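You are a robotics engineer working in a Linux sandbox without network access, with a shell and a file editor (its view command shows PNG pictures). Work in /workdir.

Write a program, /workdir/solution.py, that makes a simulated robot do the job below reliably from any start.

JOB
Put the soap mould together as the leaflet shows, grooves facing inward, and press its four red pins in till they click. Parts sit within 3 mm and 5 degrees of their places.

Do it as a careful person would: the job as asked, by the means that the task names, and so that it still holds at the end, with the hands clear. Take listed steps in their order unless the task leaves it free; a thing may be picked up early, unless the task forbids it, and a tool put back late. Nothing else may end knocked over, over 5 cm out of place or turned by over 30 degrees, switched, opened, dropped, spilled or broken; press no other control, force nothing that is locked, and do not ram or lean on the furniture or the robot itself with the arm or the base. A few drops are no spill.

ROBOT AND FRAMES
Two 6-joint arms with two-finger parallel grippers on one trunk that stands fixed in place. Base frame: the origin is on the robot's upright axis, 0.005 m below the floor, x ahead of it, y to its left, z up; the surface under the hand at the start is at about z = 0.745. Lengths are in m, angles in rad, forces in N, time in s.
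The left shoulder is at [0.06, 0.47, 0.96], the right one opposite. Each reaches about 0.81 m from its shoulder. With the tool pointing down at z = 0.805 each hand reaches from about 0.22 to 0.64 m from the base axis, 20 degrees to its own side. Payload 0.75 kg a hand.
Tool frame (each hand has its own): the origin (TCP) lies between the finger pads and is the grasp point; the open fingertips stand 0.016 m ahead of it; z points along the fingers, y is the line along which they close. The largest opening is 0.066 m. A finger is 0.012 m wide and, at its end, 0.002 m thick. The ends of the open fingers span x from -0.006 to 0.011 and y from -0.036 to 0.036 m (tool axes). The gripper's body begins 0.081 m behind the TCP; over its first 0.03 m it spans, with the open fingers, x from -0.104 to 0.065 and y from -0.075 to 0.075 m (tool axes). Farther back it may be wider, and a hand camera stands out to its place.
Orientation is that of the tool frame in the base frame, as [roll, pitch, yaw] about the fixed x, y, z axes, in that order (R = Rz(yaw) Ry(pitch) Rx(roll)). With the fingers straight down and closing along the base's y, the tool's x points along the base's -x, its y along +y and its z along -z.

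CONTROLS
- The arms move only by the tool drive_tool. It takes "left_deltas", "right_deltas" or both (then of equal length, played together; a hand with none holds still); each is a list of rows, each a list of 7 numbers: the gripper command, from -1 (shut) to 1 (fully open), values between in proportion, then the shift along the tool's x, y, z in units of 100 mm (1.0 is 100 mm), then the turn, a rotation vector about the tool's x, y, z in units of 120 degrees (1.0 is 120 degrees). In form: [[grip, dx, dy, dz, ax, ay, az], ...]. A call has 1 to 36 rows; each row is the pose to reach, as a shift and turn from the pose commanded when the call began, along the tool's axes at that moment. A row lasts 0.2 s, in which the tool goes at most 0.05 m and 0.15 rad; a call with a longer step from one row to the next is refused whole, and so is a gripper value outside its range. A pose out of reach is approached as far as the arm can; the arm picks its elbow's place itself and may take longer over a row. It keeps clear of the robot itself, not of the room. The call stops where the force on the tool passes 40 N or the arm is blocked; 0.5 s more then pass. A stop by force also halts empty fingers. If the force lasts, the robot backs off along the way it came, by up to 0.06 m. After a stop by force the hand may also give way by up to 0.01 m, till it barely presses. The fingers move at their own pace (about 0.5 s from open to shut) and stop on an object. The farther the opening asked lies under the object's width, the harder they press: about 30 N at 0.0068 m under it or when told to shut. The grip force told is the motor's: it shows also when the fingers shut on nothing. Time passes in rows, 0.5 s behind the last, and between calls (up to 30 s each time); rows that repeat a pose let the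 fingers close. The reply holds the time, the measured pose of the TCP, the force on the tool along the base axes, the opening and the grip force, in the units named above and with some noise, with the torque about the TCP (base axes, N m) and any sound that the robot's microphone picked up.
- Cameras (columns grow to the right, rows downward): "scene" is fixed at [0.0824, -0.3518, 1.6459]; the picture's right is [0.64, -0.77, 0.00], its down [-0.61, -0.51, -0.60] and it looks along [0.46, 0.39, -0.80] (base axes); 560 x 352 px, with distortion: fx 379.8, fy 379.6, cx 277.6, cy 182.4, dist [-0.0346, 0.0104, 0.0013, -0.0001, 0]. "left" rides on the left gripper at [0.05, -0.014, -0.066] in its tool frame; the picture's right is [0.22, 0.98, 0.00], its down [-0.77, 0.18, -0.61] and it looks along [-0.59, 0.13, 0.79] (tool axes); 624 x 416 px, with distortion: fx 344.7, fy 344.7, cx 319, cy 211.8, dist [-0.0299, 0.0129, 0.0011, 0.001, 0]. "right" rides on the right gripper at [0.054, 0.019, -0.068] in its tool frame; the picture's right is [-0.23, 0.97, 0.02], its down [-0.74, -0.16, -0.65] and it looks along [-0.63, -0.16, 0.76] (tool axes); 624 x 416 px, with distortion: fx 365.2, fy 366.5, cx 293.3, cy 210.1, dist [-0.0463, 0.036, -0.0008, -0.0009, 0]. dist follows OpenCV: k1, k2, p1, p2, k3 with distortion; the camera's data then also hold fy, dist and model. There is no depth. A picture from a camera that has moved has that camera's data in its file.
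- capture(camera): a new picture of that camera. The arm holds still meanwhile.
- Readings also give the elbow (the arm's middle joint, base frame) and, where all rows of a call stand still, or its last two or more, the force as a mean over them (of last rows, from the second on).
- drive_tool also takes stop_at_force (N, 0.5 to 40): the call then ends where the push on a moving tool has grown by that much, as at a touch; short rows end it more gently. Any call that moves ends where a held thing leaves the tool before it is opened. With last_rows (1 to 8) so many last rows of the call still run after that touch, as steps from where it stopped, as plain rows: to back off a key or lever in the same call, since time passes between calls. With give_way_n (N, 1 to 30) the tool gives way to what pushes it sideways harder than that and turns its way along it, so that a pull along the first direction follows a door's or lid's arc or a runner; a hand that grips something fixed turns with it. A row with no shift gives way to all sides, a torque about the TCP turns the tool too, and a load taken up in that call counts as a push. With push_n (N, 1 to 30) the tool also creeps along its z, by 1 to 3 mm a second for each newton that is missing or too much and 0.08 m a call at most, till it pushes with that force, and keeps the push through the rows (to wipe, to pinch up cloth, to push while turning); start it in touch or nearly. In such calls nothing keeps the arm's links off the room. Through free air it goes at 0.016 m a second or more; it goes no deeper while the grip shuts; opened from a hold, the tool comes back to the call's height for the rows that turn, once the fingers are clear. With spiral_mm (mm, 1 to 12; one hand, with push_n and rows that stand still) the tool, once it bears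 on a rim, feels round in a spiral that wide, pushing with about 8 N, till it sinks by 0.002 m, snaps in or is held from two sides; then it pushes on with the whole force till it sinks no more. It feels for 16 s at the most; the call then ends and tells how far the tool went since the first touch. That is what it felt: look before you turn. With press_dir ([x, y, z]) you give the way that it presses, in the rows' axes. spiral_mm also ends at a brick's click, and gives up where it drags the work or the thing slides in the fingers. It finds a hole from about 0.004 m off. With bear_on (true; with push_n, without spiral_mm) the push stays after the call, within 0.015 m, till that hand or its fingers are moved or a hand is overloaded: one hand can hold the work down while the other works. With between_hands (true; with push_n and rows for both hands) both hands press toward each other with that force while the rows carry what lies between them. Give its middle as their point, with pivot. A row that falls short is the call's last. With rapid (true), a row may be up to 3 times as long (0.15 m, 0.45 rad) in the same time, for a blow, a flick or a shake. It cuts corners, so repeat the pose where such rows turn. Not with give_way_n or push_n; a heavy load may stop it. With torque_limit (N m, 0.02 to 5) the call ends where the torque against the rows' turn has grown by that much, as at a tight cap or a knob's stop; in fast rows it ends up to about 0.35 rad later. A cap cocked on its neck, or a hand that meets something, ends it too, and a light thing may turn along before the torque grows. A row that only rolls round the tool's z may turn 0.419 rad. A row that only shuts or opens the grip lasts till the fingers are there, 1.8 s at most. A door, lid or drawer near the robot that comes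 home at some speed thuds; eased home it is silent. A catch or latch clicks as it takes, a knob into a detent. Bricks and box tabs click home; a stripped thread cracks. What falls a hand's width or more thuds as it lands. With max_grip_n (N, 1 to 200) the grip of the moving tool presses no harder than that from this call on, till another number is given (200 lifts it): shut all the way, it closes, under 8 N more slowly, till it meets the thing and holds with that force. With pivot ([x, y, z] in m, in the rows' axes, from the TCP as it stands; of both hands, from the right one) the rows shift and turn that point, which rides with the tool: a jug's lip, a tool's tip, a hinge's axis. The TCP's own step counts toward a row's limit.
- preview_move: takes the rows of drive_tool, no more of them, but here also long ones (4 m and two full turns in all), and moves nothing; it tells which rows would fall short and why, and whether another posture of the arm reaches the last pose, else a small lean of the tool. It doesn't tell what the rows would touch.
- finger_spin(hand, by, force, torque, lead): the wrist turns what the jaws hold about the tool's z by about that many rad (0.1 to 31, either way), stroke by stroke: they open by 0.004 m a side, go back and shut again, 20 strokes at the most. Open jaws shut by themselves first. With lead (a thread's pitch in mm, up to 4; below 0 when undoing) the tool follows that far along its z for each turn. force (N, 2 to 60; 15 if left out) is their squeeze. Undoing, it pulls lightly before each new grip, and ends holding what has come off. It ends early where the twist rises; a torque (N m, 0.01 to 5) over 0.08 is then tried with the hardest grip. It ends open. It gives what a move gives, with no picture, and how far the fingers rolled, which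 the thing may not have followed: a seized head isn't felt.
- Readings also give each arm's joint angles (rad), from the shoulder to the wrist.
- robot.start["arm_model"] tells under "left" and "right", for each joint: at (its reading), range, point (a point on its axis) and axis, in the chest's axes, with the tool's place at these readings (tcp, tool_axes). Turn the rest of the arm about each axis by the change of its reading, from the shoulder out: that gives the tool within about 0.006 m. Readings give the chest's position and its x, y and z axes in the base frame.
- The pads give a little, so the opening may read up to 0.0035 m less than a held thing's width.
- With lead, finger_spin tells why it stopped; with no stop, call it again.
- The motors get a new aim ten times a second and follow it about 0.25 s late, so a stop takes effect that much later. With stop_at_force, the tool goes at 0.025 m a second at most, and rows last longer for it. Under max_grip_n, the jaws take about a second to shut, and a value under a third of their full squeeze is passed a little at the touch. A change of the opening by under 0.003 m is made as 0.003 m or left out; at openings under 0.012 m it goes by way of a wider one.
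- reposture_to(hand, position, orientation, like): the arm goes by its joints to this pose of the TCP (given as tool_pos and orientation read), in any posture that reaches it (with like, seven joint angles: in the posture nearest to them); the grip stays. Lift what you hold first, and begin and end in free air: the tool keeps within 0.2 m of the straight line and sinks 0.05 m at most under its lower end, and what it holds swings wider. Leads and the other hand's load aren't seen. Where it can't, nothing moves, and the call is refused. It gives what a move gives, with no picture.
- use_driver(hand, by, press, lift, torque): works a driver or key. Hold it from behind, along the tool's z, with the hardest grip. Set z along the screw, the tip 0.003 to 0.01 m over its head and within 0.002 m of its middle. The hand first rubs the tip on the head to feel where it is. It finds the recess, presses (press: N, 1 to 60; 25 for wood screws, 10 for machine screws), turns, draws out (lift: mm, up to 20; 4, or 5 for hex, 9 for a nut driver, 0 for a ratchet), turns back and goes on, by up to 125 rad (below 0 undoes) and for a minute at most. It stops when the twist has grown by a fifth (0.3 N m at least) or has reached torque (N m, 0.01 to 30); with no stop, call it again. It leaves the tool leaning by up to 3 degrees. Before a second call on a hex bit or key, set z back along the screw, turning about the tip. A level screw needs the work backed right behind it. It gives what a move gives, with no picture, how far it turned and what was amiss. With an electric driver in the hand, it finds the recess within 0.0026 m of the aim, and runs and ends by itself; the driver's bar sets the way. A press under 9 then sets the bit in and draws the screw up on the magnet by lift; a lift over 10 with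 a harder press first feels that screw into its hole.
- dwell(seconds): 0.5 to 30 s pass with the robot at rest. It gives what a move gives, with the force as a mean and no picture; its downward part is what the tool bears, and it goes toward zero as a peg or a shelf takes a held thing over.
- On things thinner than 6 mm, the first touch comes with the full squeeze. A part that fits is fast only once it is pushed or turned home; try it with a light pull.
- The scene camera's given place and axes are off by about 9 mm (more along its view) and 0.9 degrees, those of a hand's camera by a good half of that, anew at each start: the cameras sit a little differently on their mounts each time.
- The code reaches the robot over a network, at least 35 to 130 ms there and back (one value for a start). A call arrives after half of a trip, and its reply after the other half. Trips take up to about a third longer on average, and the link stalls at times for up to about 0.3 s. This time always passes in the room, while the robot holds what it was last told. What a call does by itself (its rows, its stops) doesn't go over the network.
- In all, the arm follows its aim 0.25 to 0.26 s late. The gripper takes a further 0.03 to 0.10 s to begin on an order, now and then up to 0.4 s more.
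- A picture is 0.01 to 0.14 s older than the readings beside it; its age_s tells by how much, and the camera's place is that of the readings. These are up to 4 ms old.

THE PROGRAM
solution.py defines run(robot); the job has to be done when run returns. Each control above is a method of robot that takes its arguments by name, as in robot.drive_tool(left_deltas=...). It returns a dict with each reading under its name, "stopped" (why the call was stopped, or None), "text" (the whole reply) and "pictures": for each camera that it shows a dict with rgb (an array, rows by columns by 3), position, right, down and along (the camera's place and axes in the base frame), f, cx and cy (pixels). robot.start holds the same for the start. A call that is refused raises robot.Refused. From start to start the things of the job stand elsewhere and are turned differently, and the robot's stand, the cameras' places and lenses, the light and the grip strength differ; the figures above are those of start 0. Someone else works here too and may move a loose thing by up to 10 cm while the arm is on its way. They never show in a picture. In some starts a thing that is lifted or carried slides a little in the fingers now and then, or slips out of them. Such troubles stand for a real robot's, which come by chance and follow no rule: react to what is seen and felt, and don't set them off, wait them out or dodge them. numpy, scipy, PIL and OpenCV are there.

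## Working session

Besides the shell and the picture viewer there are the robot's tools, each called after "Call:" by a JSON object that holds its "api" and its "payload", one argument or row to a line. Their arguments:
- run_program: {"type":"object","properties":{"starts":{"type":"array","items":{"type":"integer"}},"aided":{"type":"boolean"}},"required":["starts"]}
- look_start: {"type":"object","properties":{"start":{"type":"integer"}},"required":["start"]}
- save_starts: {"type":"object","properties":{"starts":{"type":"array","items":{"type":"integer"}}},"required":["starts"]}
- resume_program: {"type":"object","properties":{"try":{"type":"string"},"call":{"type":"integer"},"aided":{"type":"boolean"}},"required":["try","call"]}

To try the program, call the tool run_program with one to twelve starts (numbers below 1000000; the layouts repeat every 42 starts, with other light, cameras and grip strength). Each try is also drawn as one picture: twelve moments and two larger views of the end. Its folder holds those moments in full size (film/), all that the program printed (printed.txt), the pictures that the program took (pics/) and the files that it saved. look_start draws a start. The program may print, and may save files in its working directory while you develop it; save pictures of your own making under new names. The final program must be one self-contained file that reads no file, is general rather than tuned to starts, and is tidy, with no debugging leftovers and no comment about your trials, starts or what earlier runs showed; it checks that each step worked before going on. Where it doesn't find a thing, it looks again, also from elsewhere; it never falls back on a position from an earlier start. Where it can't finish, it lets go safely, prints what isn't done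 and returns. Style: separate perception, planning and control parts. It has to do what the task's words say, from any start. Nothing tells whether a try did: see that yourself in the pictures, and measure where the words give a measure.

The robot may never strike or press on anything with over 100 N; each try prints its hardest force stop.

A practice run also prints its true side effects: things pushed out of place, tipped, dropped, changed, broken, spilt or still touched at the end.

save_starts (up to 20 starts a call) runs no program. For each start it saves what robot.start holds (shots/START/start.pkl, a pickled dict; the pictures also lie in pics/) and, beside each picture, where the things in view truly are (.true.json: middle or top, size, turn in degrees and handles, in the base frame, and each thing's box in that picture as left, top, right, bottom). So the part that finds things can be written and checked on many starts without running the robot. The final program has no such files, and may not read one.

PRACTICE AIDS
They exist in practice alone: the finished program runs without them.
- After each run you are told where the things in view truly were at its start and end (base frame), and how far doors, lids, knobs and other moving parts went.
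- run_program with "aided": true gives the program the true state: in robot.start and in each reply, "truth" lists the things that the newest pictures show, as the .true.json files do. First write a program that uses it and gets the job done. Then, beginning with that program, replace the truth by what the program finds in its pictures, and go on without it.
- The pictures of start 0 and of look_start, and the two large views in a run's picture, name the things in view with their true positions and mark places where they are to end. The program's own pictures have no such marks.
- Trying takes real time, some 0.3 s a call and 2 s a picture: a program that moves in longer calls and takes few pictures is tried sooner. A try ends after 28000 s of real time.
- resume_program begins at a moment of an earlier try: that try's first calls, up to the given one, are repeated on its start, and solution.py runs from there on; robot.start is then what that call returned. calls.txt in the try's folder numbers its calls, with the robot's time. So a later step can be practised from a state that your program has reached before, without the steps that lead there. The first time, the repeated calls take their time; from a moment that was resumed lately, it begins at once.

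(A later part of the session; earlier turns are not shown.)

```bash
cd /workdir && cat src/h_*.py
```

```text
# ==================================================================================================
# Planning: grasps, and the route of a part from the table to its seat
# ==================================================================================================

HOVER = 0.06  # how far over a grasp or a seat the straight moves begin
STAND_OFF = 0.006  # how far from a part a push begins
HAND_OVER_COST, PUT_DOWN_COST = 4.0, 4.5
LEANS = np.array([0, 4, 7, 10, 13]) * DEG  # a long wall let go at such a lean settles upright
SHAFT_HOLDS = 32, 22  # where a pin may be taken by its shaft, in mm from its point
FINGER_LEVELS = np.array([16, 12, 8, 4, 0, -5, -10, -16, -23, -32, -42, -52]) * MM


@dataclass
class Grasps:
    """Ways to hold a part: the TCP's poses in the part's frame, the widths gripped, and costs."""
    poses: np.ndarray
    widths: np.ndarray
    costs: np.ndarray

    def __getitem__(self, index):
        return Grasps(self.poses[index], self.widths[index], self.costs[index])


def bar_grasps(part):
    """Grasps over any long edge or face of a wall or divider, tilted along its length."""
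    size_x, size_y, size_z = part.size
    places = span(size_x / 2 - (0.032 if "wall" in part.kind else 0.014), 0.014)
    tilts = -41, -35, -27, -15, 0, 15, 27, 35, 41
    across = grid(places, tilts, (0, 180), [0], (0.021, 0.014), [size_y], [size_z])
    below = grid(span(0.04, 0.04), (-50, -25, 0, 25, 50), (0, 180), [180], [0.015], [size_y], [size_z])
    flat = grid(span(1, 0.5) * places[0], (-20, 0, 20), (0, 180), (-90, 90), [min(size_y, 0.011)],
                [size_z], [size_y])
    place, tilt, flip, roll, depth, width, height = np.vstack([across, below, flat]).T
    poses = (shift(place, 0, size_z / 2) @ turn("x", roll * DEG) @ shift(z=height / 2 - depth)
             @ turn("y", np.pi + tilt * DEG) @ turn("z", flip * DEG) @ shift(z=-FINGERTIP))
    lever = 0.055 if "wall" in part.kind else 0.06
    return Grasps(poses, width, (place / lever) ** 2 + (tilt / 50) ** 2 + 0.7 * (depth < 0.02))


def pin_grasps(part):
    """Grasps on the head, which serve to set the pin, and on the shaft, which serve to pass it on."""
    heights = np.array([PIN_LENGTH - HEAD_LENGTH / 2, *SHAFT_HOLDS]) * MM * part.scale
    height, tilt, flip, roll = grid(heights, (0, 25, 40, 48, 54, 60, 72, 85, 100, 115, 130), (0, 180),
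                                    (0, 90, 180, 270)).T
    head = height == heights[0]
    poses = (shift(z=height) @ turn("z", roll * DEG) @ turn("y", np.pi + tilt * DEG) @ turn("z", flip * DEG)
             @ shift(z=np.where(head, 0.005, 0.0035) - FINGERTIP))
    return Grasps(poses, 2 * np.where(head, HEAD_RADIUS, PIN_RADIUS) * MM * part.scale, 1.0 * ~head)


def grasps_of(part):
    return pin_grasps(part) if part.kind == "pin" else bar_grasps(part)


def grasp_of(arm):
    """The grasp by which an arm holds its load."""
    return Grasps(inverse(arm.hold)[None], np.array([arm.opening + 0.002]), np.zeros(1))


def shortage(value, enough, least):
    """A cost that grows to 1 as a value falls from enough to the least that will do."""
    return np.where(value < least, np.inf, (np.maximum(enough - value, 0) / (enough - least)) ** 2)


def reach_costs(arm, tools, margin):
    """Costs of the postures for these tool poses and for hovering over them."""
    costs = [shortage(joint_margin(arm.solve(shift(z=z) @ tools)), 0.35, margin) for z in (0, HOVER + 0.03)]
    return 1.5 * np.maximum(*costs)


def stretch_costs(arm, tools):
    """Costs of fine work at these tool poses: the straighter the arm, the less sure its moves."""
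    return 28 * shortage(arm.solve(shift(z=0.03) @ tools)[..., 2], 1.1, 0.33)


def body_costs(bench, arm, tools, least, ignore=()):
    """Costs of coming near the robot's platform, or near the things with anything but the fingers."""
    centres, radii = arm.balls(arm.solve(tools), 0.025)
    body, to_platform = slice(2 * len(FINGER_BALLS), None), box_distance(centres, *PLATFORM) - radii
    gaps = np.minimum(bench.clearance(centres[:, body], radii[body], ignore), to_platform.min(1))
    return shortage(gaps, 0.022, least)


def lowest_tip(tools, openings):
    """The height of the lowest corner of the fingertips."""
    _, half_width, _, thickness = FINGER[0]
    up = tools[..., 2, :]
    return (up[..., 3] + FINGERTIP * up[..., 2] - half_width * np.abs(up[..., 0])
            - (openings / 2 + thickness) * np.abs(up[..., 1]))


def finger_room(bench, tools, openings, ignore, levels=FINGER_LEVELS):
    """How far the fingers stay from the things near them as they come straight down to these poses."""
    points = finger_points(0, levels).reshape(-1, 3)
    outward = np.outer(np.repeat([0.5, -0.5], len(points) // 2), [0, 1, 0])
    points = apply(tools, points + openings[:, None, None] * outward)
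    points = np.concatenate([points + [0, 0, z] for z in (0, 0.008, 0.02, 0.035)], 1)
    return bench.clearance(points, 0, ignore, table=False)


def pick_variants(part):
    """The poses, from where a part rests, into which the closing fingers may turn it; and their costs."""
    if part.kind == "pin":
        swivels, leans = np.vstack([grid([0], sorted(span(42, 7), key=abs)),
                                    grid((-20, 20, -35, 35), (0, -12, 12))]).T * DEG
        pivot = inverse(part.pose) @ shift(*apply(part.pose, [0, 0, np.mean(SHAFT_HOLDS) * MM]))
        rolls = turn("z", np.arctan2(part.pose[2, 1], part.pose[2, 0]) + leans)
        return pivot @ turn("z", swivels) @ inverse(pivot) @ rolls, 4 * np.abs(leans) + 15 * np.abs(swivels)
    leans = np.array([0, -8, 8, -15, 15, -22, 22] if "wall" in part.kind else [0, -4, 4, -8, 8]) * DEG
    pivot = shift(z=part.size[2] / 2) @ shift(*0.008 * part.pose[2, :3])
    return pivot @ turn("x", leans) @ inverse(pivot), 2 * (leans != 0) + (leans / (8 * DEG)) ** 2


def pick_openings(bench, part, tools, widths):
    """For each grasp, the opening that best clears the part and its neighbours, and a cost."""
    margins, costs = np.array([0.007, 0.005, 0.0035, 0.0025]), []
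    if part.kind == "pin":  # only its shaft swivels surely
        skew = np.abs(tools[:, :3, 1] @ part.pose[:3, 2])
        barred, widths = (skew > 0.1) & (widths > 0.01), widths + 0.026 * skew
    else:
        barred, widths = False, widths + 0.012 * np.abs(tools[:, 2, 1])
    for margin in margins:
        tips = finger_room(bench, tools, widths + 2 * margin, [part], FINGER_LEVELS[:1])
        flanks = finger_room(bench, tools, widths + 2 * margin, [part])
        costs.append(3 * shortage(margin, 0.007, 0.002) + 4 * shortage(tips, 0.006, 0)
                     + 6 * shortage(flanks, 0.004, -0.003 if part.kind == "pin" else -0.009))
    return widths + 2 * margins[np.argmin(costs, 0)], np.where(barred, np.inf, np.min(costs, 0))


def pick_costs(bench, arm, part, grasps):
    """Costs (variants x grasps) of picking a part up; a variant is tried only where it may be better."""
    variants, extras = pick_variants(part)
    table = np.full((len(variants), len(grasps.poses)), np.inf)
    for k, (variant, extra) in enumerate(zip(variants, extras)):
        tools = part.pose @ variant @ grasps.poses
        costs = extra + reach_costs(arm, tools, 0.1) + shortage(-np.abs(tools[:, 2, 1]), -0.1, -0.75)
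        costs += 3 * shortage(lowest_tip(tools, grasps.widths + 0.008) - bench.table, 0.001, -0.0045)
        if (left := costs < table.min(0)).any():
            costs[left] += body_costs(bench, arm, tools[left], 0.005)
        if (left := costs < table.min(0)).any():
            table[k, left] = costs[left] + pick_openings(bench, part, tools[left], grasps.widths[left])[1]
    return table


def seat_variants(part):
    """The poses, from its seat, in which a part may be let go; and their costs."""
    if part.kind == "long wall":
        edge = shift(y=part.size[1] / 2)
        off_liner = shift(y=-(0.1 + LINER[2] * np.tan(LEANS)) * MM)
        return off_liner @ edge @ turn("x", -LEANS) @ inverse(edge), (LEANS > 0) + (LEANS / (8 * DEG)) ** 2
    steps = {"short wall": 1, "pin": 24}.get(part.kind, 2)
    return turn("z", np.arange(steps) * 2 * np.pi / steps), np.zeros(steps)


def place_costs(bench, arm, part, index, grasps, margin=0.1):
    """Costs (variants x grasps) of setting a part into a seat."""
    variants, extra = seat_variants(part)
    gone = [part] + [stray for stray in bench.strays if stray.kind == part.kind]
    proud = shift(z=0.006 * (part.kind == "pin"))
    tools = ((proud @ bench.seat_pose(part.kind, index) @ variants)[:, None] @ grasps.poses).reshape(-1, 4, 4)
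    costs = np.where(tools[:, 2, 2] < -0.35, np.repeat(extra, len(grasps.poses)) + 1 + tools[:, 2, 2], np.inf)
    if (left := np.isfinite(costs)).any():
        costs[left] += reach_costs(arm, tools[left], margin) + stretch_costs(arm, tools[left])
    if (left := np.isfinite(costs)).any():
        costs[left] += body_costs(bench, arm, tools[left], 0.06 * margin, gone)
    if (left := np.isfinite(costs)).any():
        openings = np.tile(grasps.widths, len(variants))[left] + 0.012
        costs[left] += shortage(finger_room(bench, tools[left], openings, gone), 0.008, 0.035 * margin)
    return costs.reshape(len(variants), -1)


def plan_press(bench, pin):
    """The arm, and its pose, with the edge of its shut fingertips on a pin's head."""
    azimuth, tilt, flip = grid(np.arange(0, 360, 15), np.arange(8, 62, 4), (0, 180)).T * DEG
    tools = (shift(*pin.top) @ turn("z", azimuth) @ turn("y", np.pi - tilt)
             @ shift(-FINGER[0, 1], 0, -FINGERTIP) @ turn("z", flip))
    home = shift(z=-bench.misses(pin)[0, 2]) @ tools
    costs = np.array([reach_costs(arm, tools, 0.08) + body_costs(bench, arm, home, 0.004, [pin])
                      + 2 * tilt ** 2 + bench.whim(len(tools)) for arm in bench.arms])
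    if not np.isfinite(costs.min()):
        raise Setback("no hand reaches the pin's head")
    hand, k = np.unravel_index(costs.argmin(), costs.shape)
    return bench.arms[hand], tools[k]


def touching_poses(bench, part, spot, way, opening):
    """Poses in which a finger touches a part at a spot, or with its flank near it; openings and costs."""
    azimuth, tilt, roll = grid(np.arange(0, 360, 15), np.arange(5, 56, 7), np.arange(0, 360, 20)).T * DEG
    tools = turn("z", azimuth) @ turn("y", np.pi - tilt) @ turn("z", roll)
    corners = apply(tools, finger_points(opening, FINGER_LEVELS[:1])[0])
    tools[:, :3, 3] = spot - corners[range(len(tools)), (corners @ way).argmax(1)]
    tools = tools[np.max([joint_margin(arm.solve(tools)) for arm in bench.arms], 0) > 0]
    edges = finger_points(opening, np.arange(FINGERTIP, -0.04, -0.003)).reshape(-1, 3)
    skin = apply(tools, np.r_[edges, edges * [0.3, 1, 1]]) - spot
    ahead, thickness = skin @ way, np.abs(way @ part.pose[:3, :3]) @ part.size
    aside = skin - ahead[..., None] * way
    facing = (part.distance(spot + 0.004 * way + aside) < 0.001) & (ahead < thickness + 2 * STAND_OFF)
    depths = facing * (ahead + 0.06 * length(aside))
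    wedging = (depths / (length(aside) + 0.001)).max(1)
    costs = 6 * shortage(-wedging, 0, -0.7) + depths.max(1) / 0.004 + 2 * (1 + tools[:, 2, 2])
    return shift(*np.outer(-way, (facing * ahead).max(1))) @ tools, np.full(len(tools), opening), costs


def plan_push(bench, part, spots, step):
    """The arm, its pose and its opening to push a part by a step at the first spot that suits; or None."""
    options = [touching_poses(bench, part, spot, unit(step), opening) for spot in spots for opening in (0, 0.045)]
    tools, openings, costs = map(np.concatenate, zip(*options))
    costs += np.repeat(np.arange(len(options)) // 2, [len(option[0]) for option in options]) ** 2 / 20
    lowest = lowest_tip(tools, openings) - bench.base.pose[2, 3] - BOARD[2] * MM
    costs += 0.8 * (openings > 0) + shortage(lowest, 0.005, -0.008) + np.abs(lowest) / 0.015  # lest it tip over
    for way in (step, -STAND_OFF * unit(step)):
        costs += shortage(finger_room(bench, shift(*way) @ tools, openings, [part]), 0.006, 0.002)
    costs = np.array([costs + reach_costs(arm, tools, 0.06) + 0.2 * stretch_costs(arm, tools)
                      + body_costs(bench, arm, tools, 0.006) + bench.whim(len(tools)) for arm in bench.arms])
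    if not np.isfinite(costs).any():
        return None
    hand, k = np.unravel_index(costs.argmin(), costs.shape)
    note(" push plan", costs.min(), hand, openings[k], part.pose[:3, :3].T @ tools[k, :3, 2], part.pose[:3, :3].T @ tools[k, :3, 1], apply(inverse(part.pose) @ tools[k], [0, openings[k] / 2, FINGERTIP]) / MM)  #DBG
    return bench.arms[hand], tools[k], openings[k]


def helpful_pushes(bench, wall):
    """Pushes that may make a short wall drop home: how much each does, the part, its spots, way and length."""
    mates = [part for part in bench.mould if part.kind == "long wall"]
    proper, actual = bench.crossings(wall.kind, wall.seat, (LAP, "long wall"))
    along, across, sunk = apply(inverse(wall.pose), actual).T / wall.scale / MM
    sides, lodged = np.sign(along), sunk < 3
    overhangs, misses = CORNER_Y - np.abs(along), bench.misses(wall) / MM
    splays = ((actual - proper) * unit(proper - proper.mean(0))).sum(1) / MM
    note(" STUCK", "overhang", overhangs, "across", across, "sunk", sunk, "splay", splays)  #DBG
    for k, (mate, side) in enumerate(zip(mates, sides)):
        if lodged.any():
            room = overhangs[k] + splays[k] + LINER_PLAY + NOTCH_PLAY
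            end = [[side * wall.shape.high[0] / MM, 0, 18 + sunk[k] * 0.8]]
            yield min(side * (sides * overhangs)[lodged].mean(), room), wall, end, [-side, 0, 0], room
        if lodged[k]:
            room, end = splays[k] + LINER_PLAY, np.sign(apply(inverse(mate.pose), actual[k])[0])
            spots = grid(end * np.array([85, 55, 20, -20, 127]), [-WALL_THICKNESS / 2], (12, 34))
            yield min(-overhangs[k], room), mate, spots, [0, 1, 0], room
        on_liner = 2 < LAP - sunk[k] < 7
        if not lodged.any() and LAP - sunk[k] > 2:
            yield -0.5 * on_liner, wall, [[side * 62, 0, WALL_HEIGHT]], [0, 0, -1], 3
        for way in (-1, 1) if lodged[k] else (-1,) if on_liner else ():
            need = way * across[k] if lodged[k] else misses[int(side > 0), 1] + 0.5
            spots = grid(side * np.array([56, 100]), [-way * WALL_THICKNESS / 2], [12 if lodged[k] else 24])
            yield need - 0.5 * lodged.any(), wall, spots, [0, way, 0], max(need, 0.5)


def plan_coax(bench, wall):
    """The arm, its pose and opening, the part and the step of the push that is likeliest to help."""
    pushes = list(helpful_pushes(bench, wall))
    merits = [push[0] + 0.4 * wall.pushes * bench.dice.random() for push in pushes]
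    for k in np.argsort(merits)[::-1]:
        _, part, spots, way, distance = pushes[k]
        step = apply(turn("z", yaw_of(part.pose)), way) * (distance + min(0.8 + 0.3 * wall.pushes, 2)) * MM
        note(" COAX", np.array(merits), part.kind, np.array(way), distance)  #DBG
< truncated lines 257-258 >
...rt, step
    raise Setback("the short wall is stuck")


def meeting_poses(bench, part):
    """Poses between the arms at which a part may change hands."""
    angles = grid(np.arange(0, 360, 30), (-90, -45, 0, 45, 90), np.arange(0, 360, 45)) * DEG
    angles = angles[(np.abs(angles[:, 1]) < 1) | (angles[:, 2] == 0)]
    attitudes = turn("z", angles[:, 0]) @ turn("y", angles[:, 1]) @ turn("x", angles[:, 2])
    places = shift(*grid([0.38], (-0.07, 0.07), [bench.table + 0.17]).T)
    return (places[:, None] @ attitudes @ shift(z=-part.size[2] / 2)).reshape(-1, 4, 4)


def meeting_costs(bench, arm, grasps, poses):
    """Costs (grasps x poses) of holding a part at meeting poses, and of drawing back from them."""
    tools = poses @ grasps.poses[:, None]
    costs = np.where(tools[..., 2, 2] < 0.15, 1 + tools[..., 2, 2], np.inf)
    for back in (0, HOVER):
        left = np.isfinite(costs)
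        costs[left] += shortage(joint_margin(arm.solve(tools[left] @ shift(z=-back))), 0.5, 0.2)
    hand, left = arm.hand_balls(0.04), np.isfinite(costs)
    lowest = (apply(tools[left], hand[:, :3])[..., 2] - hand[:, 3]).min(1)
    costs[left] += shortage(lowest - bench.table, 0.12, 0.06)
    return costs


def hand_over_costs(bench, part, giver, given, taken):
    """Costs (given x taken grasps) of passing a part to the other hand."""
    def hands(arm, grasps, back):
        balls = np.array([arm.hand_balls(width + 0.014) for width in grasps.widths])
        return apply(grasps.poses @ shift(z=-back), balls[..., :3]), balls[0, :, 3]

    poses, taker = meeting_poses(bench, part), bench.other(giver)
    coming = [hands(taker, taken, back) for back in np.linspace(0, HOVER, 4)]
    waiting, radii = hands(giver, given, 0)
    gaps = np.min([[gap_between((centres, radii), balls) for centres in waiting] for balls in coming], 0)
    taking = meeting_costs(bench, taker, taken, poses)
    best = np.array([(giving + taking).min(1) for giving in meeting_costs(bench, giver, given, poses)])
    return HAND_OVER_COST + 2 * shortage(gaps, 0.03, 0.008) + 0.3 * best


def plan_meeting(bench, giver, grasp):
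    """The pose at which the giver is to hold its load out for the other hand to take it by a grasp."""
    taker, poses = bench.other(giver), meeting_poses(bench, giver.load)
    held = grasp_of(giver)
    costs = meeting_costs(bench, giver, held, poses)[0] + meeting_costs(bench, taker, grasp[None], poses)[0]
    giving, taking = giver.solve(poses @ held.poses), taker.solve(poses @ grasp.poses)
    costs += 0.15 * (travel(giver.joints, giving) + travel(taker.joints, taking)) + 0.5 * (1 - poses[:, 2, 2])
    for k in np.argsort(costs)[:np.isfinite(costs).sum()]:
        balls = giver.balls(giving[k]), taker.balls(taking[k], grasp.widths + 0.014)
        free = min(bench.clearance(*giver.balls(giving[k], loaded=True)), bench.clearance(*balls[1]))
        if gap_between(*balls) > 0.004 and free > ELBOW_ROOM:
            return poses[k]
    raise Setback("the hands find no place to meet")


def resting_places(bench, part):
    """Poses in which a part may be put down on a free part of the table, and their costs."""
    x, y, yaw = grid(np.arange(0.26, 0.68, 0.05), np.arange(-0.42, 0.6, 0.06), np.arange(0, 360, 30)).T
    poses, balls = shift(x, y, bench.table) @ turn("z", yaw * DEG), part.balls()
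    if part.kind == "pin":
        poses = poses @ shift(z=PIN_RADIUS * MM) @ turn("y", PIN_SLOPE - np.pi / 2)
    gaps = bench.clearance(apply(poses, balls[:, :3]), balls[:, 3], table=False)
    insets = np.array([min(map(bench.inset, marks)) for marks in apply(poses, part.marks)])
    costs = 3 * shortage(gaps, 0.08, 0.025) + 3 * shortage(insets, 0.1, 0.04) + bench.whim(len(poses))
    best = np.argsort(costs)[:400]
    return poses[best], costs[best] + PUT_DOWN_COST


def table_costs(bench, arm, tools, widths):
    """Costs of holding a part by these tool poses while it rests on a free part of the table."""
    costs = 3 * shortage(lowest_tip(tools, widths + 0.008) - bench.table, 0.001, -0.003)
    costs += shortage(-tools[..., 2, 2], 0.7, 0.4)
    left = np.isfinite(costs)
    costs[left] += reach_costs(arm, tools[left], 0.1)
    return costs


def plan_put_down(bench, arm, poses, costs):
    """The cost and the tool's pose for putting its load down at the best of some resting places."""
    part, rolls = arm.load, np.arange(0, 360, 15 if arm.load.kind == "pin" else 90) * DEG
    if part.kind == "pin":
        variants, extra = turn("z", rolls), 0
    else:
        heights = np.abs(turn("x", rolls)[:, 2, :3]) @ part.size / 2
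        variants = shift(z=heights) @ turn("x", rolls) @ shift(z=-heights[0])
        extra = 30 * (rolls != 0) + 60 * ("divider" in part.kind)
    tools = poses[:, None] @ variants @ inverse(arm.hold)
    costs = costs[:, None] + extra + table_costs(bench, arm, tools, arm.opening)
    if (left := np.isfinite(costs)).any():
        costs[left] += body_costs(bench, arm, tools[left], 0.005)
    return costs.min(), tools.reshape(-1, 4, 4)[costs.argmin()]


def plan_lay_aside(bench, arm):
    """The tool's pose for putting down a load that is not wanted now."""
    cost, tool = plan_put_down(bench, arm, *resting_places(bench, arm.load))
    if not np.isfinite(cost):
        raise Setback(f"there is no room to put the {arm.load.kind} down")
    return tool


@dataclass
class Step:
    """The next thing to do with a part, and the cost of its whole route to a seat."""
    cost: float
    target: object  # a grasp, a pose of the tool or the index of a seat
    action: str
    arm: Arm
    part: Part


class Router:
    """Plans by which hands, grasps and halts on the table the parts of one kind go to their seats."""

    def __init__(self, bench, kind):
        self.bench, self.sample = bench, Part(kind, np.eye(4), bench.base.scale)
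        grasps = grasps_of(self.sample)
        self.grasps = {arm: grasps[arm.clears(self.sample, grasps.poses)] for arm in bench.arms}
        self.passes = {arm: hand_over_costs(bench, self.sample, arm, own, self.grasps[bench.other(arm)])
                       for arm, own in self.grasps.items()}

    def onward(self, index, places, handling):
        """The costs of going on to a seat: from each hand's grasps, and from each resting place."""
        bench, held, own = self.bench, {}, {}
        for arm, grasps in self.grasps.items():
            own[arm] = grasps.costs + 2 * bench.whim(len(grasps.costs))
            held[arm] = own[arm] + place_costs(bench, arm, self.sample, index, grasps).min(0)
        for arm in bench.arms * 3:
            resting = places + np.min([(handling[each] + held[each]).min(1) for each in bench.arms], 0)
            passed = (self.passes[arm] + held[bench.other(arm)]).min(1)
            halted = np.inf if "divider" in self.sample.kind else (handling[arm] + resting[:, None]).min(0)
            held[arm] = np.minimum(held[arm], own[arm] + np.minimum(passed, halted))
        return held, resting

    def steps_in_hand(self, arm, index, held, poses, resting):
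        bench, part, other = self.bench, arm.load, self.bench.other(arm)
        passed = hand_over_costs(bench, part, arm, grasp_of(arm), self.grasps[other])[0] + held[other]
        fitted = place_costs(bench, arm, part, index, grasp_of(arm), 0.03).min()
        return [Step(fitted + 2 * arm.failures ** 2, index, "fit", arm, part),
                Step(passed.min() + arm.failures ** 2, self.grasps[other][passed.argmin()], "hand over", arm, part),
                Step(*plan_put_down(bench, arm, poses, resting), "put down", arm, part)]

    def next_step(self, seats):
        """Shares the parts out among the open seats, and gives the step to begin with."""
        bench, kind, table = self.bench, self.sample.kind, []
        poses, places = resting_places(bench, self.sample)
        handling = {arm: table_costs(bench, arm, poses[:, None] @ grasps.poses, grasps.widths)
                    for arm, grasps in self.grasps.items()}
        onward = [self.onward(index, places, handling) for index in seats]
        for arm in [arm for arm in bench.arms if arm.load]:
            table.append([self.steps_in_hand(arm, index, held, poses, resting)
                          for index, (held, resting) in zip(seats, onward)])
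        for part in [part for part in bench.loose if part.kind == kind]:
            picks = {arm: pick_costs(bench, arm, part, grasps).min(0) for arm, grasps in self.grasps.items()}
            totals = [{arm: picks[arm] + held[arm] for arm in picks} for held, _ in onward]
            table.append([[Step(costs.min(), self.grasps[arm][costs.argmin()], "pick", arm, part)
                           for arm, costs in total.items()] for total in totals])
        table = [[min(steps, key=lambda step: step.cost) for steps in row] for row in table]
        costs = np.reshape([[min(step.cost, 999) for step in row] for row in table], (-1, len(seats)))
        note(" costs", costs)  #DBG
        ranked = [(table[j][k].action == "pick", table[j][k].part not in bench.strays, k * ("long" in kind), costs[j, k], j, k)
                  for j, k in zip(*linear_sum_assignment(costs)) if costs[j, k] < 999]
        if not ranked or min(ranked)[0] and any(arm.load for arm in bench.arms):
            raise Setback(f"there is no way to put in a {kind}")
        *_, j, k = min(ranked)
        return table[j][k]


# ==================================================================================================
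# Planning: making room, by drawing the base a little nearer or sliding the block off a pin
# ==================================================================================================

DRAW_COST, SLIDE_COST = 3.0, 3.0
LEEWAY = 0.038  # how far either may end from where it stood
FRICTION_RADIUS = 0.15  # the distance from the base's middle at which the table's friction acts


def far_side_cost(bench):
    wall = Part("long wall", np.eye(4), bench.base.scale)
    grasps = grasps_of(wall)
    usable = [(arm, grasps[arm.clears(wall, grasps.poses)]) for arm in bench.arms]
    return min((place_costs(bench, arm, wall, 0, own) + own.costs).min() for arm, own in usable)


def drawn(base, hook, distance):
    """The base's pose after a point on it has been drawn some way toward the robot."""
    lever = np.array([-hook[1], hook[0]]) / FRICTION_RADIUS
    slide = np.linalg.solve(np.eye(2) + np.outer(lever, lever), [0, -distance])
    return base.pose @ shift(*slide) @ turn("z", lever @ slide / FRICTION_RADIUS)


def plan_hook(bench, arm, hook):
    """The tool's pose, and its cost, with the shut fingertips on the board just behind the liner."""
    azimuth, tilt, roll = grid(np.arange(-90, 91, 15), np.arange(15, 60, 5), np.arange(0, 360, 15)).T * DEG
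    tools = turn("z", azimuth) @ turn("y", np.pi - tilt) @ turn("z", roll) @ shift(z=-FINGERTIP)
    tools = shift(*apply(bench.base.pose, hook + [0, 0.014, 0])) @ shift(z=-lowest_tip(tools, 0)) @ tools
    costs = reach_costs(arm, tools, 0.1) + body_costs(bench, arm, tools, 0.008)
    costs += 8 * (tools[:, :3, 2] @ bench.base.pose[:3, 1]) ** 2
    return tools[costs.argmin()], costs.min()


def plan_draw(bench):
    """The arm, its pose, the point on the liner's far edge and the distance to draw it; or None."""
    base, pose = bench.base, bench.base.pose
    best, least = None, far_side_cost(bench)
    gaps = np.array([part.gap_to(base) for part in bench.loose])
    note("far side", least)  #DBG
    for along in span(0.09, 0.03) if least > DRAW_COST else ():
        hook = np.array([along, LINER[1] / 2 * MM, BOARD[2] * MM]) * base.scale
        tool, strain, arm = min(((*plan_hook(bench, arm, hook), arm) for arm in bench.arms), key=lambda plan: plan[1])
        for distance in np.arange(0.012, 0.06, 0.007):
            base.pose = drawn(base, hook, distance)
            stray = offset(base.pose, bench.homes["base"].pose)
            if length(stray[:2]) < LEEWAY and abs(stray[5]) < 20 * DEG:
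                crowding = np.minimum(gaps, 0.012) - [part.gap_to(base) for part in bench.loose]
                cost = DRAW_COST + 0.2 * strain + far_side_cost(bench) + (crowding.max(initial=0) / 0.008) ** 2
                if cost < least:
                    best, least = (arm, tool, hook, distance), cost
            base.pose = pose
    note("draw", least, *((best[0].side, best[1][:3, 2], best[2] / MM, best[3] / MM) if best else ()))  #DBG
    return best


def easiest_pick(bench, part):
    grasps = grasps_of(part)
    return min(pick_costs(bench, arm, part, grasps[arm.clears(part, grasps.poses)]).min() for arm in bench.arms)


def block_slides(bench, block):
    """The motions along the table that the block has room for, those that leave the pins freest first."""
    home = bench.homes.setdefault("block", Part("block", block.pose, block.scale))
    x, y, yaw = grid(span(0.04, 0.005), span(0.04, 0.005), span(0.16, 0.08)).T[:, None] * np.c_[0:1:4j]
    motions = shift(x, y) @ shift(*block.middle) @ turn("z", yaw) @ shift(*-block.middle)
    poses, costs = motions[-1] @ block.pose, 2 * np.hypot(x[-1], y[-1])
    insets = np.array([min(map(bench.inset, marks)) for marks in apply(np.r_[[block.pose], poses], block.marks)])
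    free = (insets[1:] > min(insets[0], 0.03)) & (length(apply(motions[-1], block.middle) - home.middle) < LEEWAY)
    free &= np.abs(np.sin(yaw_of(poses) - yaw_of(home.pose))) < 0.3
    for part in bench.resting:
        if part is not block and part.gap_to(block) < 0.09:
            balls = part.balls()
            gaps = block.distance(apply(inverse(motions) @ part.pose, balls[:, :3])) - balls[:, 3]
            free &= gaps.min((0, 2)) > min(gaps[0].min(), 0.007) - 0.001
            if part.kind == "pin":
                costs += shortage(gaps[-1], 0.05, -0.02).sum(1)
    return motions[-1, free][np.argsort(costs[free])]


def plan_slide(bench):
    """If the block makes a pin hard to take: the arm, the block, a grasp and the motion to slide it by."""
    for block in [part for part in bench.loose if part.kind == "block"]:
        near = [part for part in bench.loose if part.kind == "pin" and part.gap_to(block) < 0.03]
        if any(easiest_pick(bench, pin) > SLIDE_COST - 2 * bench.setbacks for pin in near):
            grasps = grasps_of(block)
            picks = [pick_costs(bench, arm, block, grasps)[0] + grasps.costs for arm in bench.arms]
            for motion in block_slides(bench, block)[:40]:
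                tools = motion @ block.pose @ grasps.poses
                costs = np.add(picks, [body_costs(bench, arm, tools, 0.008) for arm in bench.arms])
                costs += shortage(finger_room(bench, tools, grasps.widths + 0.008, [block]), 0.008, 0.002)
                if length(apply(motion, block.middle) - block.middle) < 0.008:
                    break
                if np.isfinite(costs.min()):
                    hand, k = np.unravel_index(costs.argmin(), costs.shape)
                    return bench.arms[hand], block, grasps[k], motion
    return None
```

```bash
cd /workdir && cat src/i_*.py src/k_*.py
```

```text
# ==================================================================================================
# Control: driving the soft arms. A joint moves only once its command leads it by more than its
# play. Pure shifts are carried out precisely; turns are not, and very small ones are left out.
# ==================================================================================================

ROW_SHIFT, ROW_TURN = 0.1, 120 * DEG  # the units of drive_tool
LEAST_TURN = 0.011
FREE_PACE, LOADED_PACE, SLOW_PACE = (0.042, 0.13), (0.036, 0.12), (0.012, 0.06)  # most in one row
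CREEPING_PACE = 0.003, 0.02
JOINT_GRAIN = np.array([0.6, 0.8, 1.0, 1.2, 1.2, 1.2]) * 1e-3  # the least motion that shows
SAG = np.array([0, -10, 5, 2, -5, 0]) * 1e-3  # the lead that bears the arm's weight
PLAY = np.array([4.2, 27.5, 6.3, 2.3, 2.3, 3.0]) * 1e-3  # the shoulder's is per metre of reach
STIFFNESS = np.array([90, 290, 200, 55, 75, 40])  # N m per rad
EASE = np.array([0.6, 0.85, 0.5, 0, 0, 0])  # the share of its play by which an idle joint may be led
DOUBT = 0.006  # how far the record of a joint's command may be out
DRAG_DOWN, WALL_WEIGHT = 2.3, 0.9  # N, as they show at the wrist


def read_joints(reading, side):
    """Joint angles that agree with the tool's reading and, where that is coarse, with their own."""
    tcp = frame(Rotation.from_euler("xyz", reading[f"{side}_orientation"]).as_matrix(),
                np.subtract(reading[f"{side}_tool_pos"], SHOULDER[side]))
    joints = solve_joints(tcp)
    misfit = np.copysign(np.delete(reading[f"{side}_joint angles"], 2), joints) - joints
    slopes = (solve_joints(nudge(tcp, 1e-6 * np.eye(6)[3:])) - joints) / 1e-6
    return joints + np.linalg.solve(slopes @ slopes.T + np.eye(3), slopes @ misfit) @ slopes


def play(joints):
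    return PLAY * [1, length(link_frames(joints)[3][:2, 3]), 1, 1, 1, 1]


def gauge(pose, tolerances):
    """Turns twists into multiples of some tolerances along and about a pose's axes, in mm and mrad."""
    return np.kron(np.eye(2), pose[:3, :3].T) / np.array(tolerances)[:, None] / MM


def within_reach(arm, tools):
    """Whether the arm can take these poses, at a pinch."""
    return joint_margin(arm.solve(tools)) > min(joint_margin(arm.joints) - 0.02, -0.08)


class Driver:
    """Turns joint paths into rows for drive_tool, and keeps the arms' models up to date."""

    def __init__(self, robot):
        self.robot, self.arms = robot, []
        for side in SIDES:
            tool = shift(*SHOULDER[side]) @ link_frames(read_joints(robot.start, side))[-1]
            picture = robot.capture(camera=side)["pictures"][side]
            self.arms.append(Arm(side, inverse(tool) @ camera_pose(picture), picture))
        self.push, self.clicks = {}, 0
        self.take_in(robot.start)
        self.command = {arm: arm.joints - SAG for arm in self.arms}
        self.jaws = {arm: FULL_OPENING for arm in self.arms}
        self.drift = {}  # by how much the record has been amended, for an arm that is hemmed in

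    def take_in(self, reading):
        self.reading = {key: value for key, value in reading.items() if key != "pictures"}  #DBG
        self.clicks += any(sound in reading.get("text", "") for sound in ("snap", "click"))
        for arm in self.arms:
            arm.joints, arm.opening = read_joints(reading, arm.side), reading[f"{arm.side}_opening"]
            wrist = apply(arm.tool(), [0, 0, -WRIST_TO_TCP])
            wrench = np.r_[reading[f"{arm.side}_ft_force"], reading[f"{arm.side}_wrist_torque"]]
            torque = -arm.jacobian(wrist)[:, 1] @ wrench
            self.push[arm] = torque / length(wrist[:2] - arm.mount[:2, 3]) - DRAG_DOWN
            if arm.load:
                arm.load.pose = arm.tool() @ arm.hold
                self.push[arm] += WALL_WEIGHT * ("wall" in arm.load.kind)

    def capture(self, arm=None):
        name = arm.side if arm else "scene"
        return View(self.robot.capture(camera=name)["pictures"][name], self.arms, arm)

    def send(self, arm, commands, **options):
        """Plays joint commands, one to a row; tells whether all of them ran."""
        start, stopped = arm.joints, False
        for first in range(0, len(commands), 36):
            origin = link_frames(self.command[arm] + SAG)[-1]
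            poses = link_frames(np.array(commands[first:first + 36]) + SAG)[-1]
            rows = offset(inverse(origin) @ poses, np.eye(4))
            for row, previous in zip(rows, [np.zeros(6), *rows]):
                if length(row[3:] - previous[3:]) < LEAST_TURN:
                    row[3:] = previous[3:]
            grip = np.full(len(rows), np.clip(2 * self.jaws[arm] / FULL_OPENING - 1, -1, 1))
            deltas = np.c_[grip, rows[:, :3] / ROW_SHIFT, rows[:, 3:] / ROW_TURN]
            try:
                reply = self.robot.drive_tool(**{f"{arm.side}_deltas": deltas.tolist()}, **options)
            except self.robot.Refused as refusal:
                raise Setback(f"the {arm.side} arm refused a move") from refusal
            self.take_in(reply)
            self.command[arm] = solve_joints(origin @ nudge(np.eye(4), rows[-1])) - SAG
            if stopped := bool(reply["stopped"]):
                break
        if stopped:
            self.command[arm] = arm.joints - SAG
        elif self.push[arm] < 1.5:
            self.reckon_command(arm, start, [*commands[:-1], self.command[arm]])
        for hand in self.arms:
            if hand.load and hand.opening < EMPTY_OPENING:
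                raise Setback(f"the {hand.load.kind} slipped out of the {hand.side} hand")
        return not stopped

    def reckon_command(self, arm, start, commands):
        """Renews the record of the command from where the joints are and which way they came."""
        expected, width, motion = start, play(arm.joints), arm.joints - start
        for command in commands:
            expected = np.clip(expected, command - width, command + width)
        unforeseen = (expected == start) & (np.abs(motion) > 2.5 * JOINT_GRAIN)
        lead = np.where(unforeseen, np.sign(motion) * width, commands[-1] - expected)
        amendment = arm.joints + lead - commands[-1]
        if arm in self.drift:
            amendment = np.clip(self.drift[arm] + amendment, -DOUBT, DOUBT) - self.drift[arm]
            self.drift[arm] += amendment
        self.command[arm] = commands[-1] + amendment

    def hem_in(self, arm, hemmed=True):
        """Notes whether the tool may be held back by what it touches, so that trims don't wind it up."""
        if hemmed:
            self.drift.setdefault(arm, np.zeros(6))
        else:
            self.drift.pop(arm, None)

    def rows(self, arm, commands, pace):
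        """Thins a path of joint commands out to as few rows as the pace allows."""
        commands = joint_path([self.command[arm], *commands], 0.008)
        poses = link_frames(commands)[-1]
        steps = offset(poses[1:], poses[:-1])
        time = np.r_[0, np.cumsum((length(steps.reshape(-1, 2, 3)) / pace).max(1))]
        count = int(time[-1]) + 1
        return [*commands[np.searchsorted(time, np.arange(1, count) * time[-1] / count)], commands[-1]]

    def transit(self, arm, way):
        self.hem_in(arm, False)
        rows = self.rows(arm, way[1:], LOADED_PACE if arm.load else FREE_PACE)
        if not self.send(arm, rows + rows[-1:]) or travel(arm.joints, way[-1]) > 0.25:
            raise Setback(f"the {arm.side} arm was stopped on its way")

    def glide(self, arm, goal, pace=SLOW_PACE, **options):
        """Takes up the joints' play, then moves the tool along a straight line."""
        twist = offset(goal, arm.tool())
        count = int(max(length(twist[:3]) / pace[0], length(twist[3:]) / pace[1])) + 1
        path = nudge(arm.tool(), np.linspace(0, twist, count + 1)[1:])
        if not within_reach(arm, path).all():
            raise Setback(f"the {arm.side} arm cannot reach that far")
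        commands, reached = [self.command[arm]], arm.joints
        for joints in arm.solve(path):
            moving = np.abs(joints - reached) > JOINT_GRAIN
            lead = np.sign(joints - reached) * play(joints)
            for aim in (reached, joints) if len(commands) == 1 else (joints,):
                commands.append(np.where(moving, aim + lead, commands[-1]))
            reached = np.where(moving, joints, reached)
        return self.send(arm, joint_path(commands, 0.14)[1:], **options)

    def best_shift(self, arm, slopes, wanted, guess):
        """The pure shift of the command that does most of what is wanted, and what it leaves undone."""
        joints_per_shift = np.linalg.inv(arm.jacobian(arm.tool()[:3, 3]))[:, :3]
        widths = np.outer((0.8, 1.15), play(arm.joints))[:, None]
        slack = np.clip(self.command[arm] - arm.joints, -play(arm.joints), play(arm.joints))
        present = self.command[arm] - arm.joints + slack * (widths / play(arm.joints) - 1)
        for reach, step in ((0.008, 0.0008), (0.0012, 0.0002)):
            shifts = guess + grid(*[span(reach, step)] * 3)
            leads = present + shifts @ joints_per_shift.T
            left = wanted - (leads - np.clip(leads, -widths, widths)) @ slopes.T
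            shrug = np.maximum(widths - leads, 0)[0, :, 1]  # the shoulder is best kept ready to sink
            best = np.argmin((left ** 2).sum(2).mean(0) + length(shifts) / 0.04 + shrug / 0.012)
            guess = shifts[best]
        return guess, left[:, best].mean(0)

    def best_command(self, arm, slopes, wanted):
        """The command that does what is wanted with the fewest joints, reversed as little as may be."""
        present, width, options = self.command[arm] - arm.joints, play(arm.joints), []
        for used in grid(*[(0, 1)] * 6):
            columns = slopes * used
            change = np.linalg.solve(columns.T @ columns + np.eye(6) / 0.1 ** 2, columns.T @ wanted)
            scatter = 0.3 * JOINT_GRAIN ** 2 + (0.08 * (np.sign(change) * width - present)) ** 2
            cost = np.sum((columns @ change - wanted) ** 2) + (columns ** 2 @ scatter).sum()
            options.append((cost, change))
        change = min(options, key=lambda option: option[0])[1]
        at_ease = np.clip(present, -EASE * width, EASE * width)
        return arm.joints + np.where(change != 0, change + np.sign(change) * width, at_ease)

    def trim(self, arm, point, twist, weights, may_turn=True):
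        """Makes up a small twist about a point that rides with the tool, if it can by a pure shift."""
        slopes, wanted = weights @ arm.jacobian(point), weights @ twist
        step, left = self.best_shift(arm, slopes, wanted, twist[:3])
        if not may_turn or np.abs(left).max() < 0.9:
            note("   shift", step / MM, left)  #DBG
            return self.shift_by(arm, step)
        command = self.best_command(arm, slopes, wanted)
        poses = link_frames(np.array([self.command[arm], command]))[-1]
        rows = self.rows(arm, [command], FREE_PACE)
        if length(offset(*poses)[3:]) < 1.5 * LEAST_TURN:  # so go by a detour within the shoulder's play
            detour = 1.5 * np.copysign(play(arm.joints), arm.joints - command) * np.eye(6)[1]
            rows = [command + detour, command]
        note("   turn", (command - self.command[arm]) * 1e3, len(rows))  #DBG
        return self.send(arm, rows)

    def shift_by(self, arm, step):
        steps = np.linspace(0, step, int(length(step) / 0.005) + 2)[1:]
        pose = link_frames(self.command[arm] + SAG)[-1]
        return self.send(arm, solve_joints(shift(*steps.T) @ pose) - SAG)

    def settle(self, arm, riding, goal, tolerances, tries):
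        """Trims a frame that rides with the tool to a goal; tells whether it came near enough."""
        weights = gauge(goal, tolerances)
        for attempt in range(tries + 1):
            pose, patience = arm.tool() @ riding, 1 + 0.5 * attempt / tries
            twist = offset(goal, pose)
            note("  settle", gauge(goal, np.ones(6)) @ twist, self.push[arm])  #DBG
            if np.abs(weights @ twist).max() < patience:
                return True
            if attempt < tries:
                self.trim(arm, pose[:3, 3], twist, weights / patience)
        return False

    def press(self, arm, point, aim, force):
        """Shifts a point that rides with the tool to an aim, where it is to bear down with a force."""
        slopes = arm.jacobian(point)[:3]
        bend = -force * slopes[2] / STIFFNESS
        lead = bend + np.clip(bend / 0.004, -1, 1) * play(arm.joints)
        return self.shift_by(arm, aim - point + slopes @ (arm.joints + lead - self.command[arm]))

    def drag(self, arm, goal):
        """Commands a pose, however far the tool trails it."""
        return self.send(arm, self.rows(arm, [arm.solve(goal)], CREEPING_PACE))

    def set_jaws(self, arm, opening, rows=2):
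        self.jaws[arm] = opening
        self.send(arm, [self.command[arm]] * rows)
# ==================================================================================================
# The job
# ==================================================================================================

NOMINAL_TABLE = 0.745
MOST_STEPS, MOST_SETBACKS = 150, 8  # in all, and in a row
MOST_SETBACKS = 4  #DBG
SURVEYS = (((0.28, 0.02), (0.34, 0.24), (0.56, 0.22), (0.47, 0.35), (0.6, 0.44), (0.38, 0.46)),
           ((0.36, 0.08), (0.22, 0.16), (0.26, 0.38), (0.5, 0.56), (0.7, 0.5), (0.68, 0.3), (0.45, 0.2)))


class Job:
    def __init__(self, robot):
        self.driver = Driver(robot)
        self.bench = Bench(self.driver.arms, NOMINAL_TABLE)
        self.skills = Skills(self.driver, self.bench)
        self.skills.job = self  #DBG
        self.router = None
        self.agenda = [self.get_bearings, self.take_stock, self.draw_base_near]  # to do before going on
        self.reviewed = False  # whether the mould has been looked over since it was last touched

    def locate_base(self):
        bench, views = self.bench, [self.driver.capture()]
        for arm in bench.arms:
            self.skills.go(arm, arm.rest)
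        base = None if bench.setbacks else find_base(views + [self.driver.capture()], bench.table)
        for x, y in np.roll([(0.46, 0.06), (0.46, -0.06), (0.46, 0.2), (0.46, -0.2), (0.36, 0.01)],
                            -bench.setbacks, 0):
            if base is None:
                arm = bench.arms[int(y < 0)]
                base = find_base([self.skills.look(arm, np.array([x, y, bench.table]), 0.42)], bench.table)
                self.skills.go(arm, arm.rest)
        if base is None:
            raise Setback("the mould's base is not to be seen")
        bench.base = base

    def get_bearings(self):
        """Finds the base, and calibrates both arms on it."""
        bench, views = self.bench, []
        for arm in bench.arms:
            arm.set_errors(0 * arm.errors)
        self.locate_base()
        for arm in bench.arms:
            for posture in plan_calibration(bench, arm, 11):
                self.skills.go(arm, posture)
                views.append(self.driver.capture(arm))
            self.skills.go(arm, arm.rest)
        views = calibrate(bench.arms, bench.base, views)
        if min(sum(view.arm is arm for view in views) for arm in bench.arms) < 8 - bench.setbacks:
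            raise Setback("the pictures of the base disagree")
        for arm in bench.arms:
            arm.tint = find_tint([view for view in views if view.arm is arm], bench.base)
        keep("calibrated", views, bench)  #DBG
        bench.table, bench.homes["base"] = bench.base.pose[2, 3], Part("base", bench.base.pose, 1)
        bench.parts = [bench.base, find_leaflet(views + [self.driver.capture()], bench)]

    def look_at_mould(self, count=2):
        """Finds the mould anew in at least so many views, and gives them."""
        bench, views = self.bench, []
        for distance, arm in itertools.product((0.3, 0.36, 0.44), bench.arms):
            if not arm.load:
                views.append(self.skills.look(arm, bench.base.middle, distance, views))
                if len(views) >= count and find_mould(views, bench):
                    return views
        raise Setback("the mould is not to be found")

    def take_stock(self, views=()):
        """Looks over the table for the loose things, and again from elsewhere if any are lacking."""
        bench, views = self.bench, list(views)
        for targets in SURVEYS:
            for arm, sign in zip(bench.arms, (1, -1)):
                for target in np.c_[np.multiply(targets, [1, sign]), [bench.table] * len(targets)]:
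                    if not len(bench.outline) or bench.inset(target) > -0.03:
                        views.append(self.skills.look(arm, target, 0.35))
                self.skills.go(arm, arm.rest)
            keep("stock", views, bench)  #DBG
            bench.outline = find_outline(views, bench)
            bench.fence = find_fence(bench.outline)
            find_stock(views, bench)
            note("STOCK", len(bench.parts), [kind for kind in SEATS if lacking(bench, kind)])  #DBG
            sure = all(part.quality > GOOD for part in bench.loose)
            if sure and not any(lacking(bench, kind) for kind in (*SEATS, "block")):
                break

    def draw_base_near(self):
        for _ in range(3):
            if plan := plan_draw(self.bench):
                self.skills.draw_base(*plan)
                self.look_at_mould()

    def review(self):
        views = self.look_at_mould(4)
        keep("review", views, self.bench)  #DBG
        review_mould(views, self.bench)
        self.reviewed = True

    def recover(self):
        """Gets the hands clear after a setback, and looks at things anew."""
        bench = self.bench
        self.get_clear()
        views = self.look_at_mould()
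        if any(arm.load for arm in bench.arms):
            review_mould(views, bench)
        else:
            self.take_stock(views)

    def get_clear(self):
        bench = self.bench
        for arm in bench.arms:
            if arm.load and arm.opening < EMPTY_OPENING:
                bench.parts.remove(arm.load)
                arm.load = None
        for arm in bench.arms:
            if bench.clearance(*arm.balls(loaded=True)) < ELBOW_ROOM / 2:
                self.skills.rise(arm)

    def advance(self):
        """Takes the next step toward filling one of the seats whose turn it is."""
        bench, skills, self.reviewed = self.bench, self.skills, False
        kinds, indices = zip(*bench.due_seats)
        for arm in bench.arms:
            if arm.load and arm.load.kind != kinds[0]:
                return skills.put_down(arm, plan_lay_aside(bench, arm))
        for part in bench.mould[1:]:
            if not part.checked and not any(arm.load for arm in bench.arms):
                return skills.press_home(part) if part.kind == "pin" else skills.coax_home(part)
        if kinds[0] == "pin" and not any(arm.load for arm in bench.arms) and (plan := plan_slide(bench)):
            return skills.slide(*plan)
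        if not self.router or self.router.sample.kind != kinds[0]:
            self.router = Router(bench, kinds[0])
        step = self.router.next_step(indices)
        note("ROUTE", harness.rdesc(step))  #DBG
        if step.action == "pick":
            skills.pick(step.arm, step.part, step.target)
        elif step.action == "hand over":
            skills.hand_over(step.arm, step.target)
        elif step.action == "put down":
            skills.put_down(step.arm, step.target)
        else:
            Fitting(skills, step.arm, step.target).perform()

    def work(self):
        bench, fewest = self.bench, len(self.bench.open_seats)
        for _ in range(MOST_STEPS):
            if 14 - len(bench.open_seats) >= harness.STOP: return  #DBG
            if bench.setbacks >= MOST_SETBACKS or self.reviewed and not bench.open_seats:
                break
            try:
                if self.agenda:
                    self.agenda[0]()
                    self.agenda.pop(0)
                elif bench.open_seats:
                    self.advance()
                else:
                    self.review()
                checkpoint(self, f"step{14 - len(bench.open_seats)}")  #DBG
            except Setback as setback:
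                print(f"Setback: {setback}.")
                note("SETBACK", setback)  #DBG
                bench.setbacks += 1
                for arm in bench.arms:
                    arm.failures += 1
                if bench.parts and self.recover not in self.agenda:
                    self.agenda.insert(0, self.recover)
                checkpoint(self, "setback")  #DBG
            if len(bench.open_seats) < fewest:
                bench.setbacks, fewest = 0, len(bench.open_seats)
        self.finish()

    def finish(self):
        """Lays down what is still held, takes the hands away and tells how the job stands."""
        bench = self.bench
        with suppress(Setback):
            self.get_clear()
        for arm in bench.arms:
            with suppress(Setback):
                if arm.load:
                    self.skills.put_down(arm, plan_lay_aside(bench, arm))
            with suppress(Setback):
                self.skills.go(arm, arm.rest)
        undone = [kind for kind, _ in bench.open_seats]
        undone += [part.kind for part in bench.parts if part.checked and not bench.sits(part)]
        for kind in SEATS:
            if kind in undone:
                print(f"Not done: {undone.count(kind)} of the {kind}s are not in place.")
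        if not undone:
            print("The mould is put together and its pins are pressed home.")
        note("FINISH", undone)  #DBG


def run(robot):
    Job(robot).work()
```

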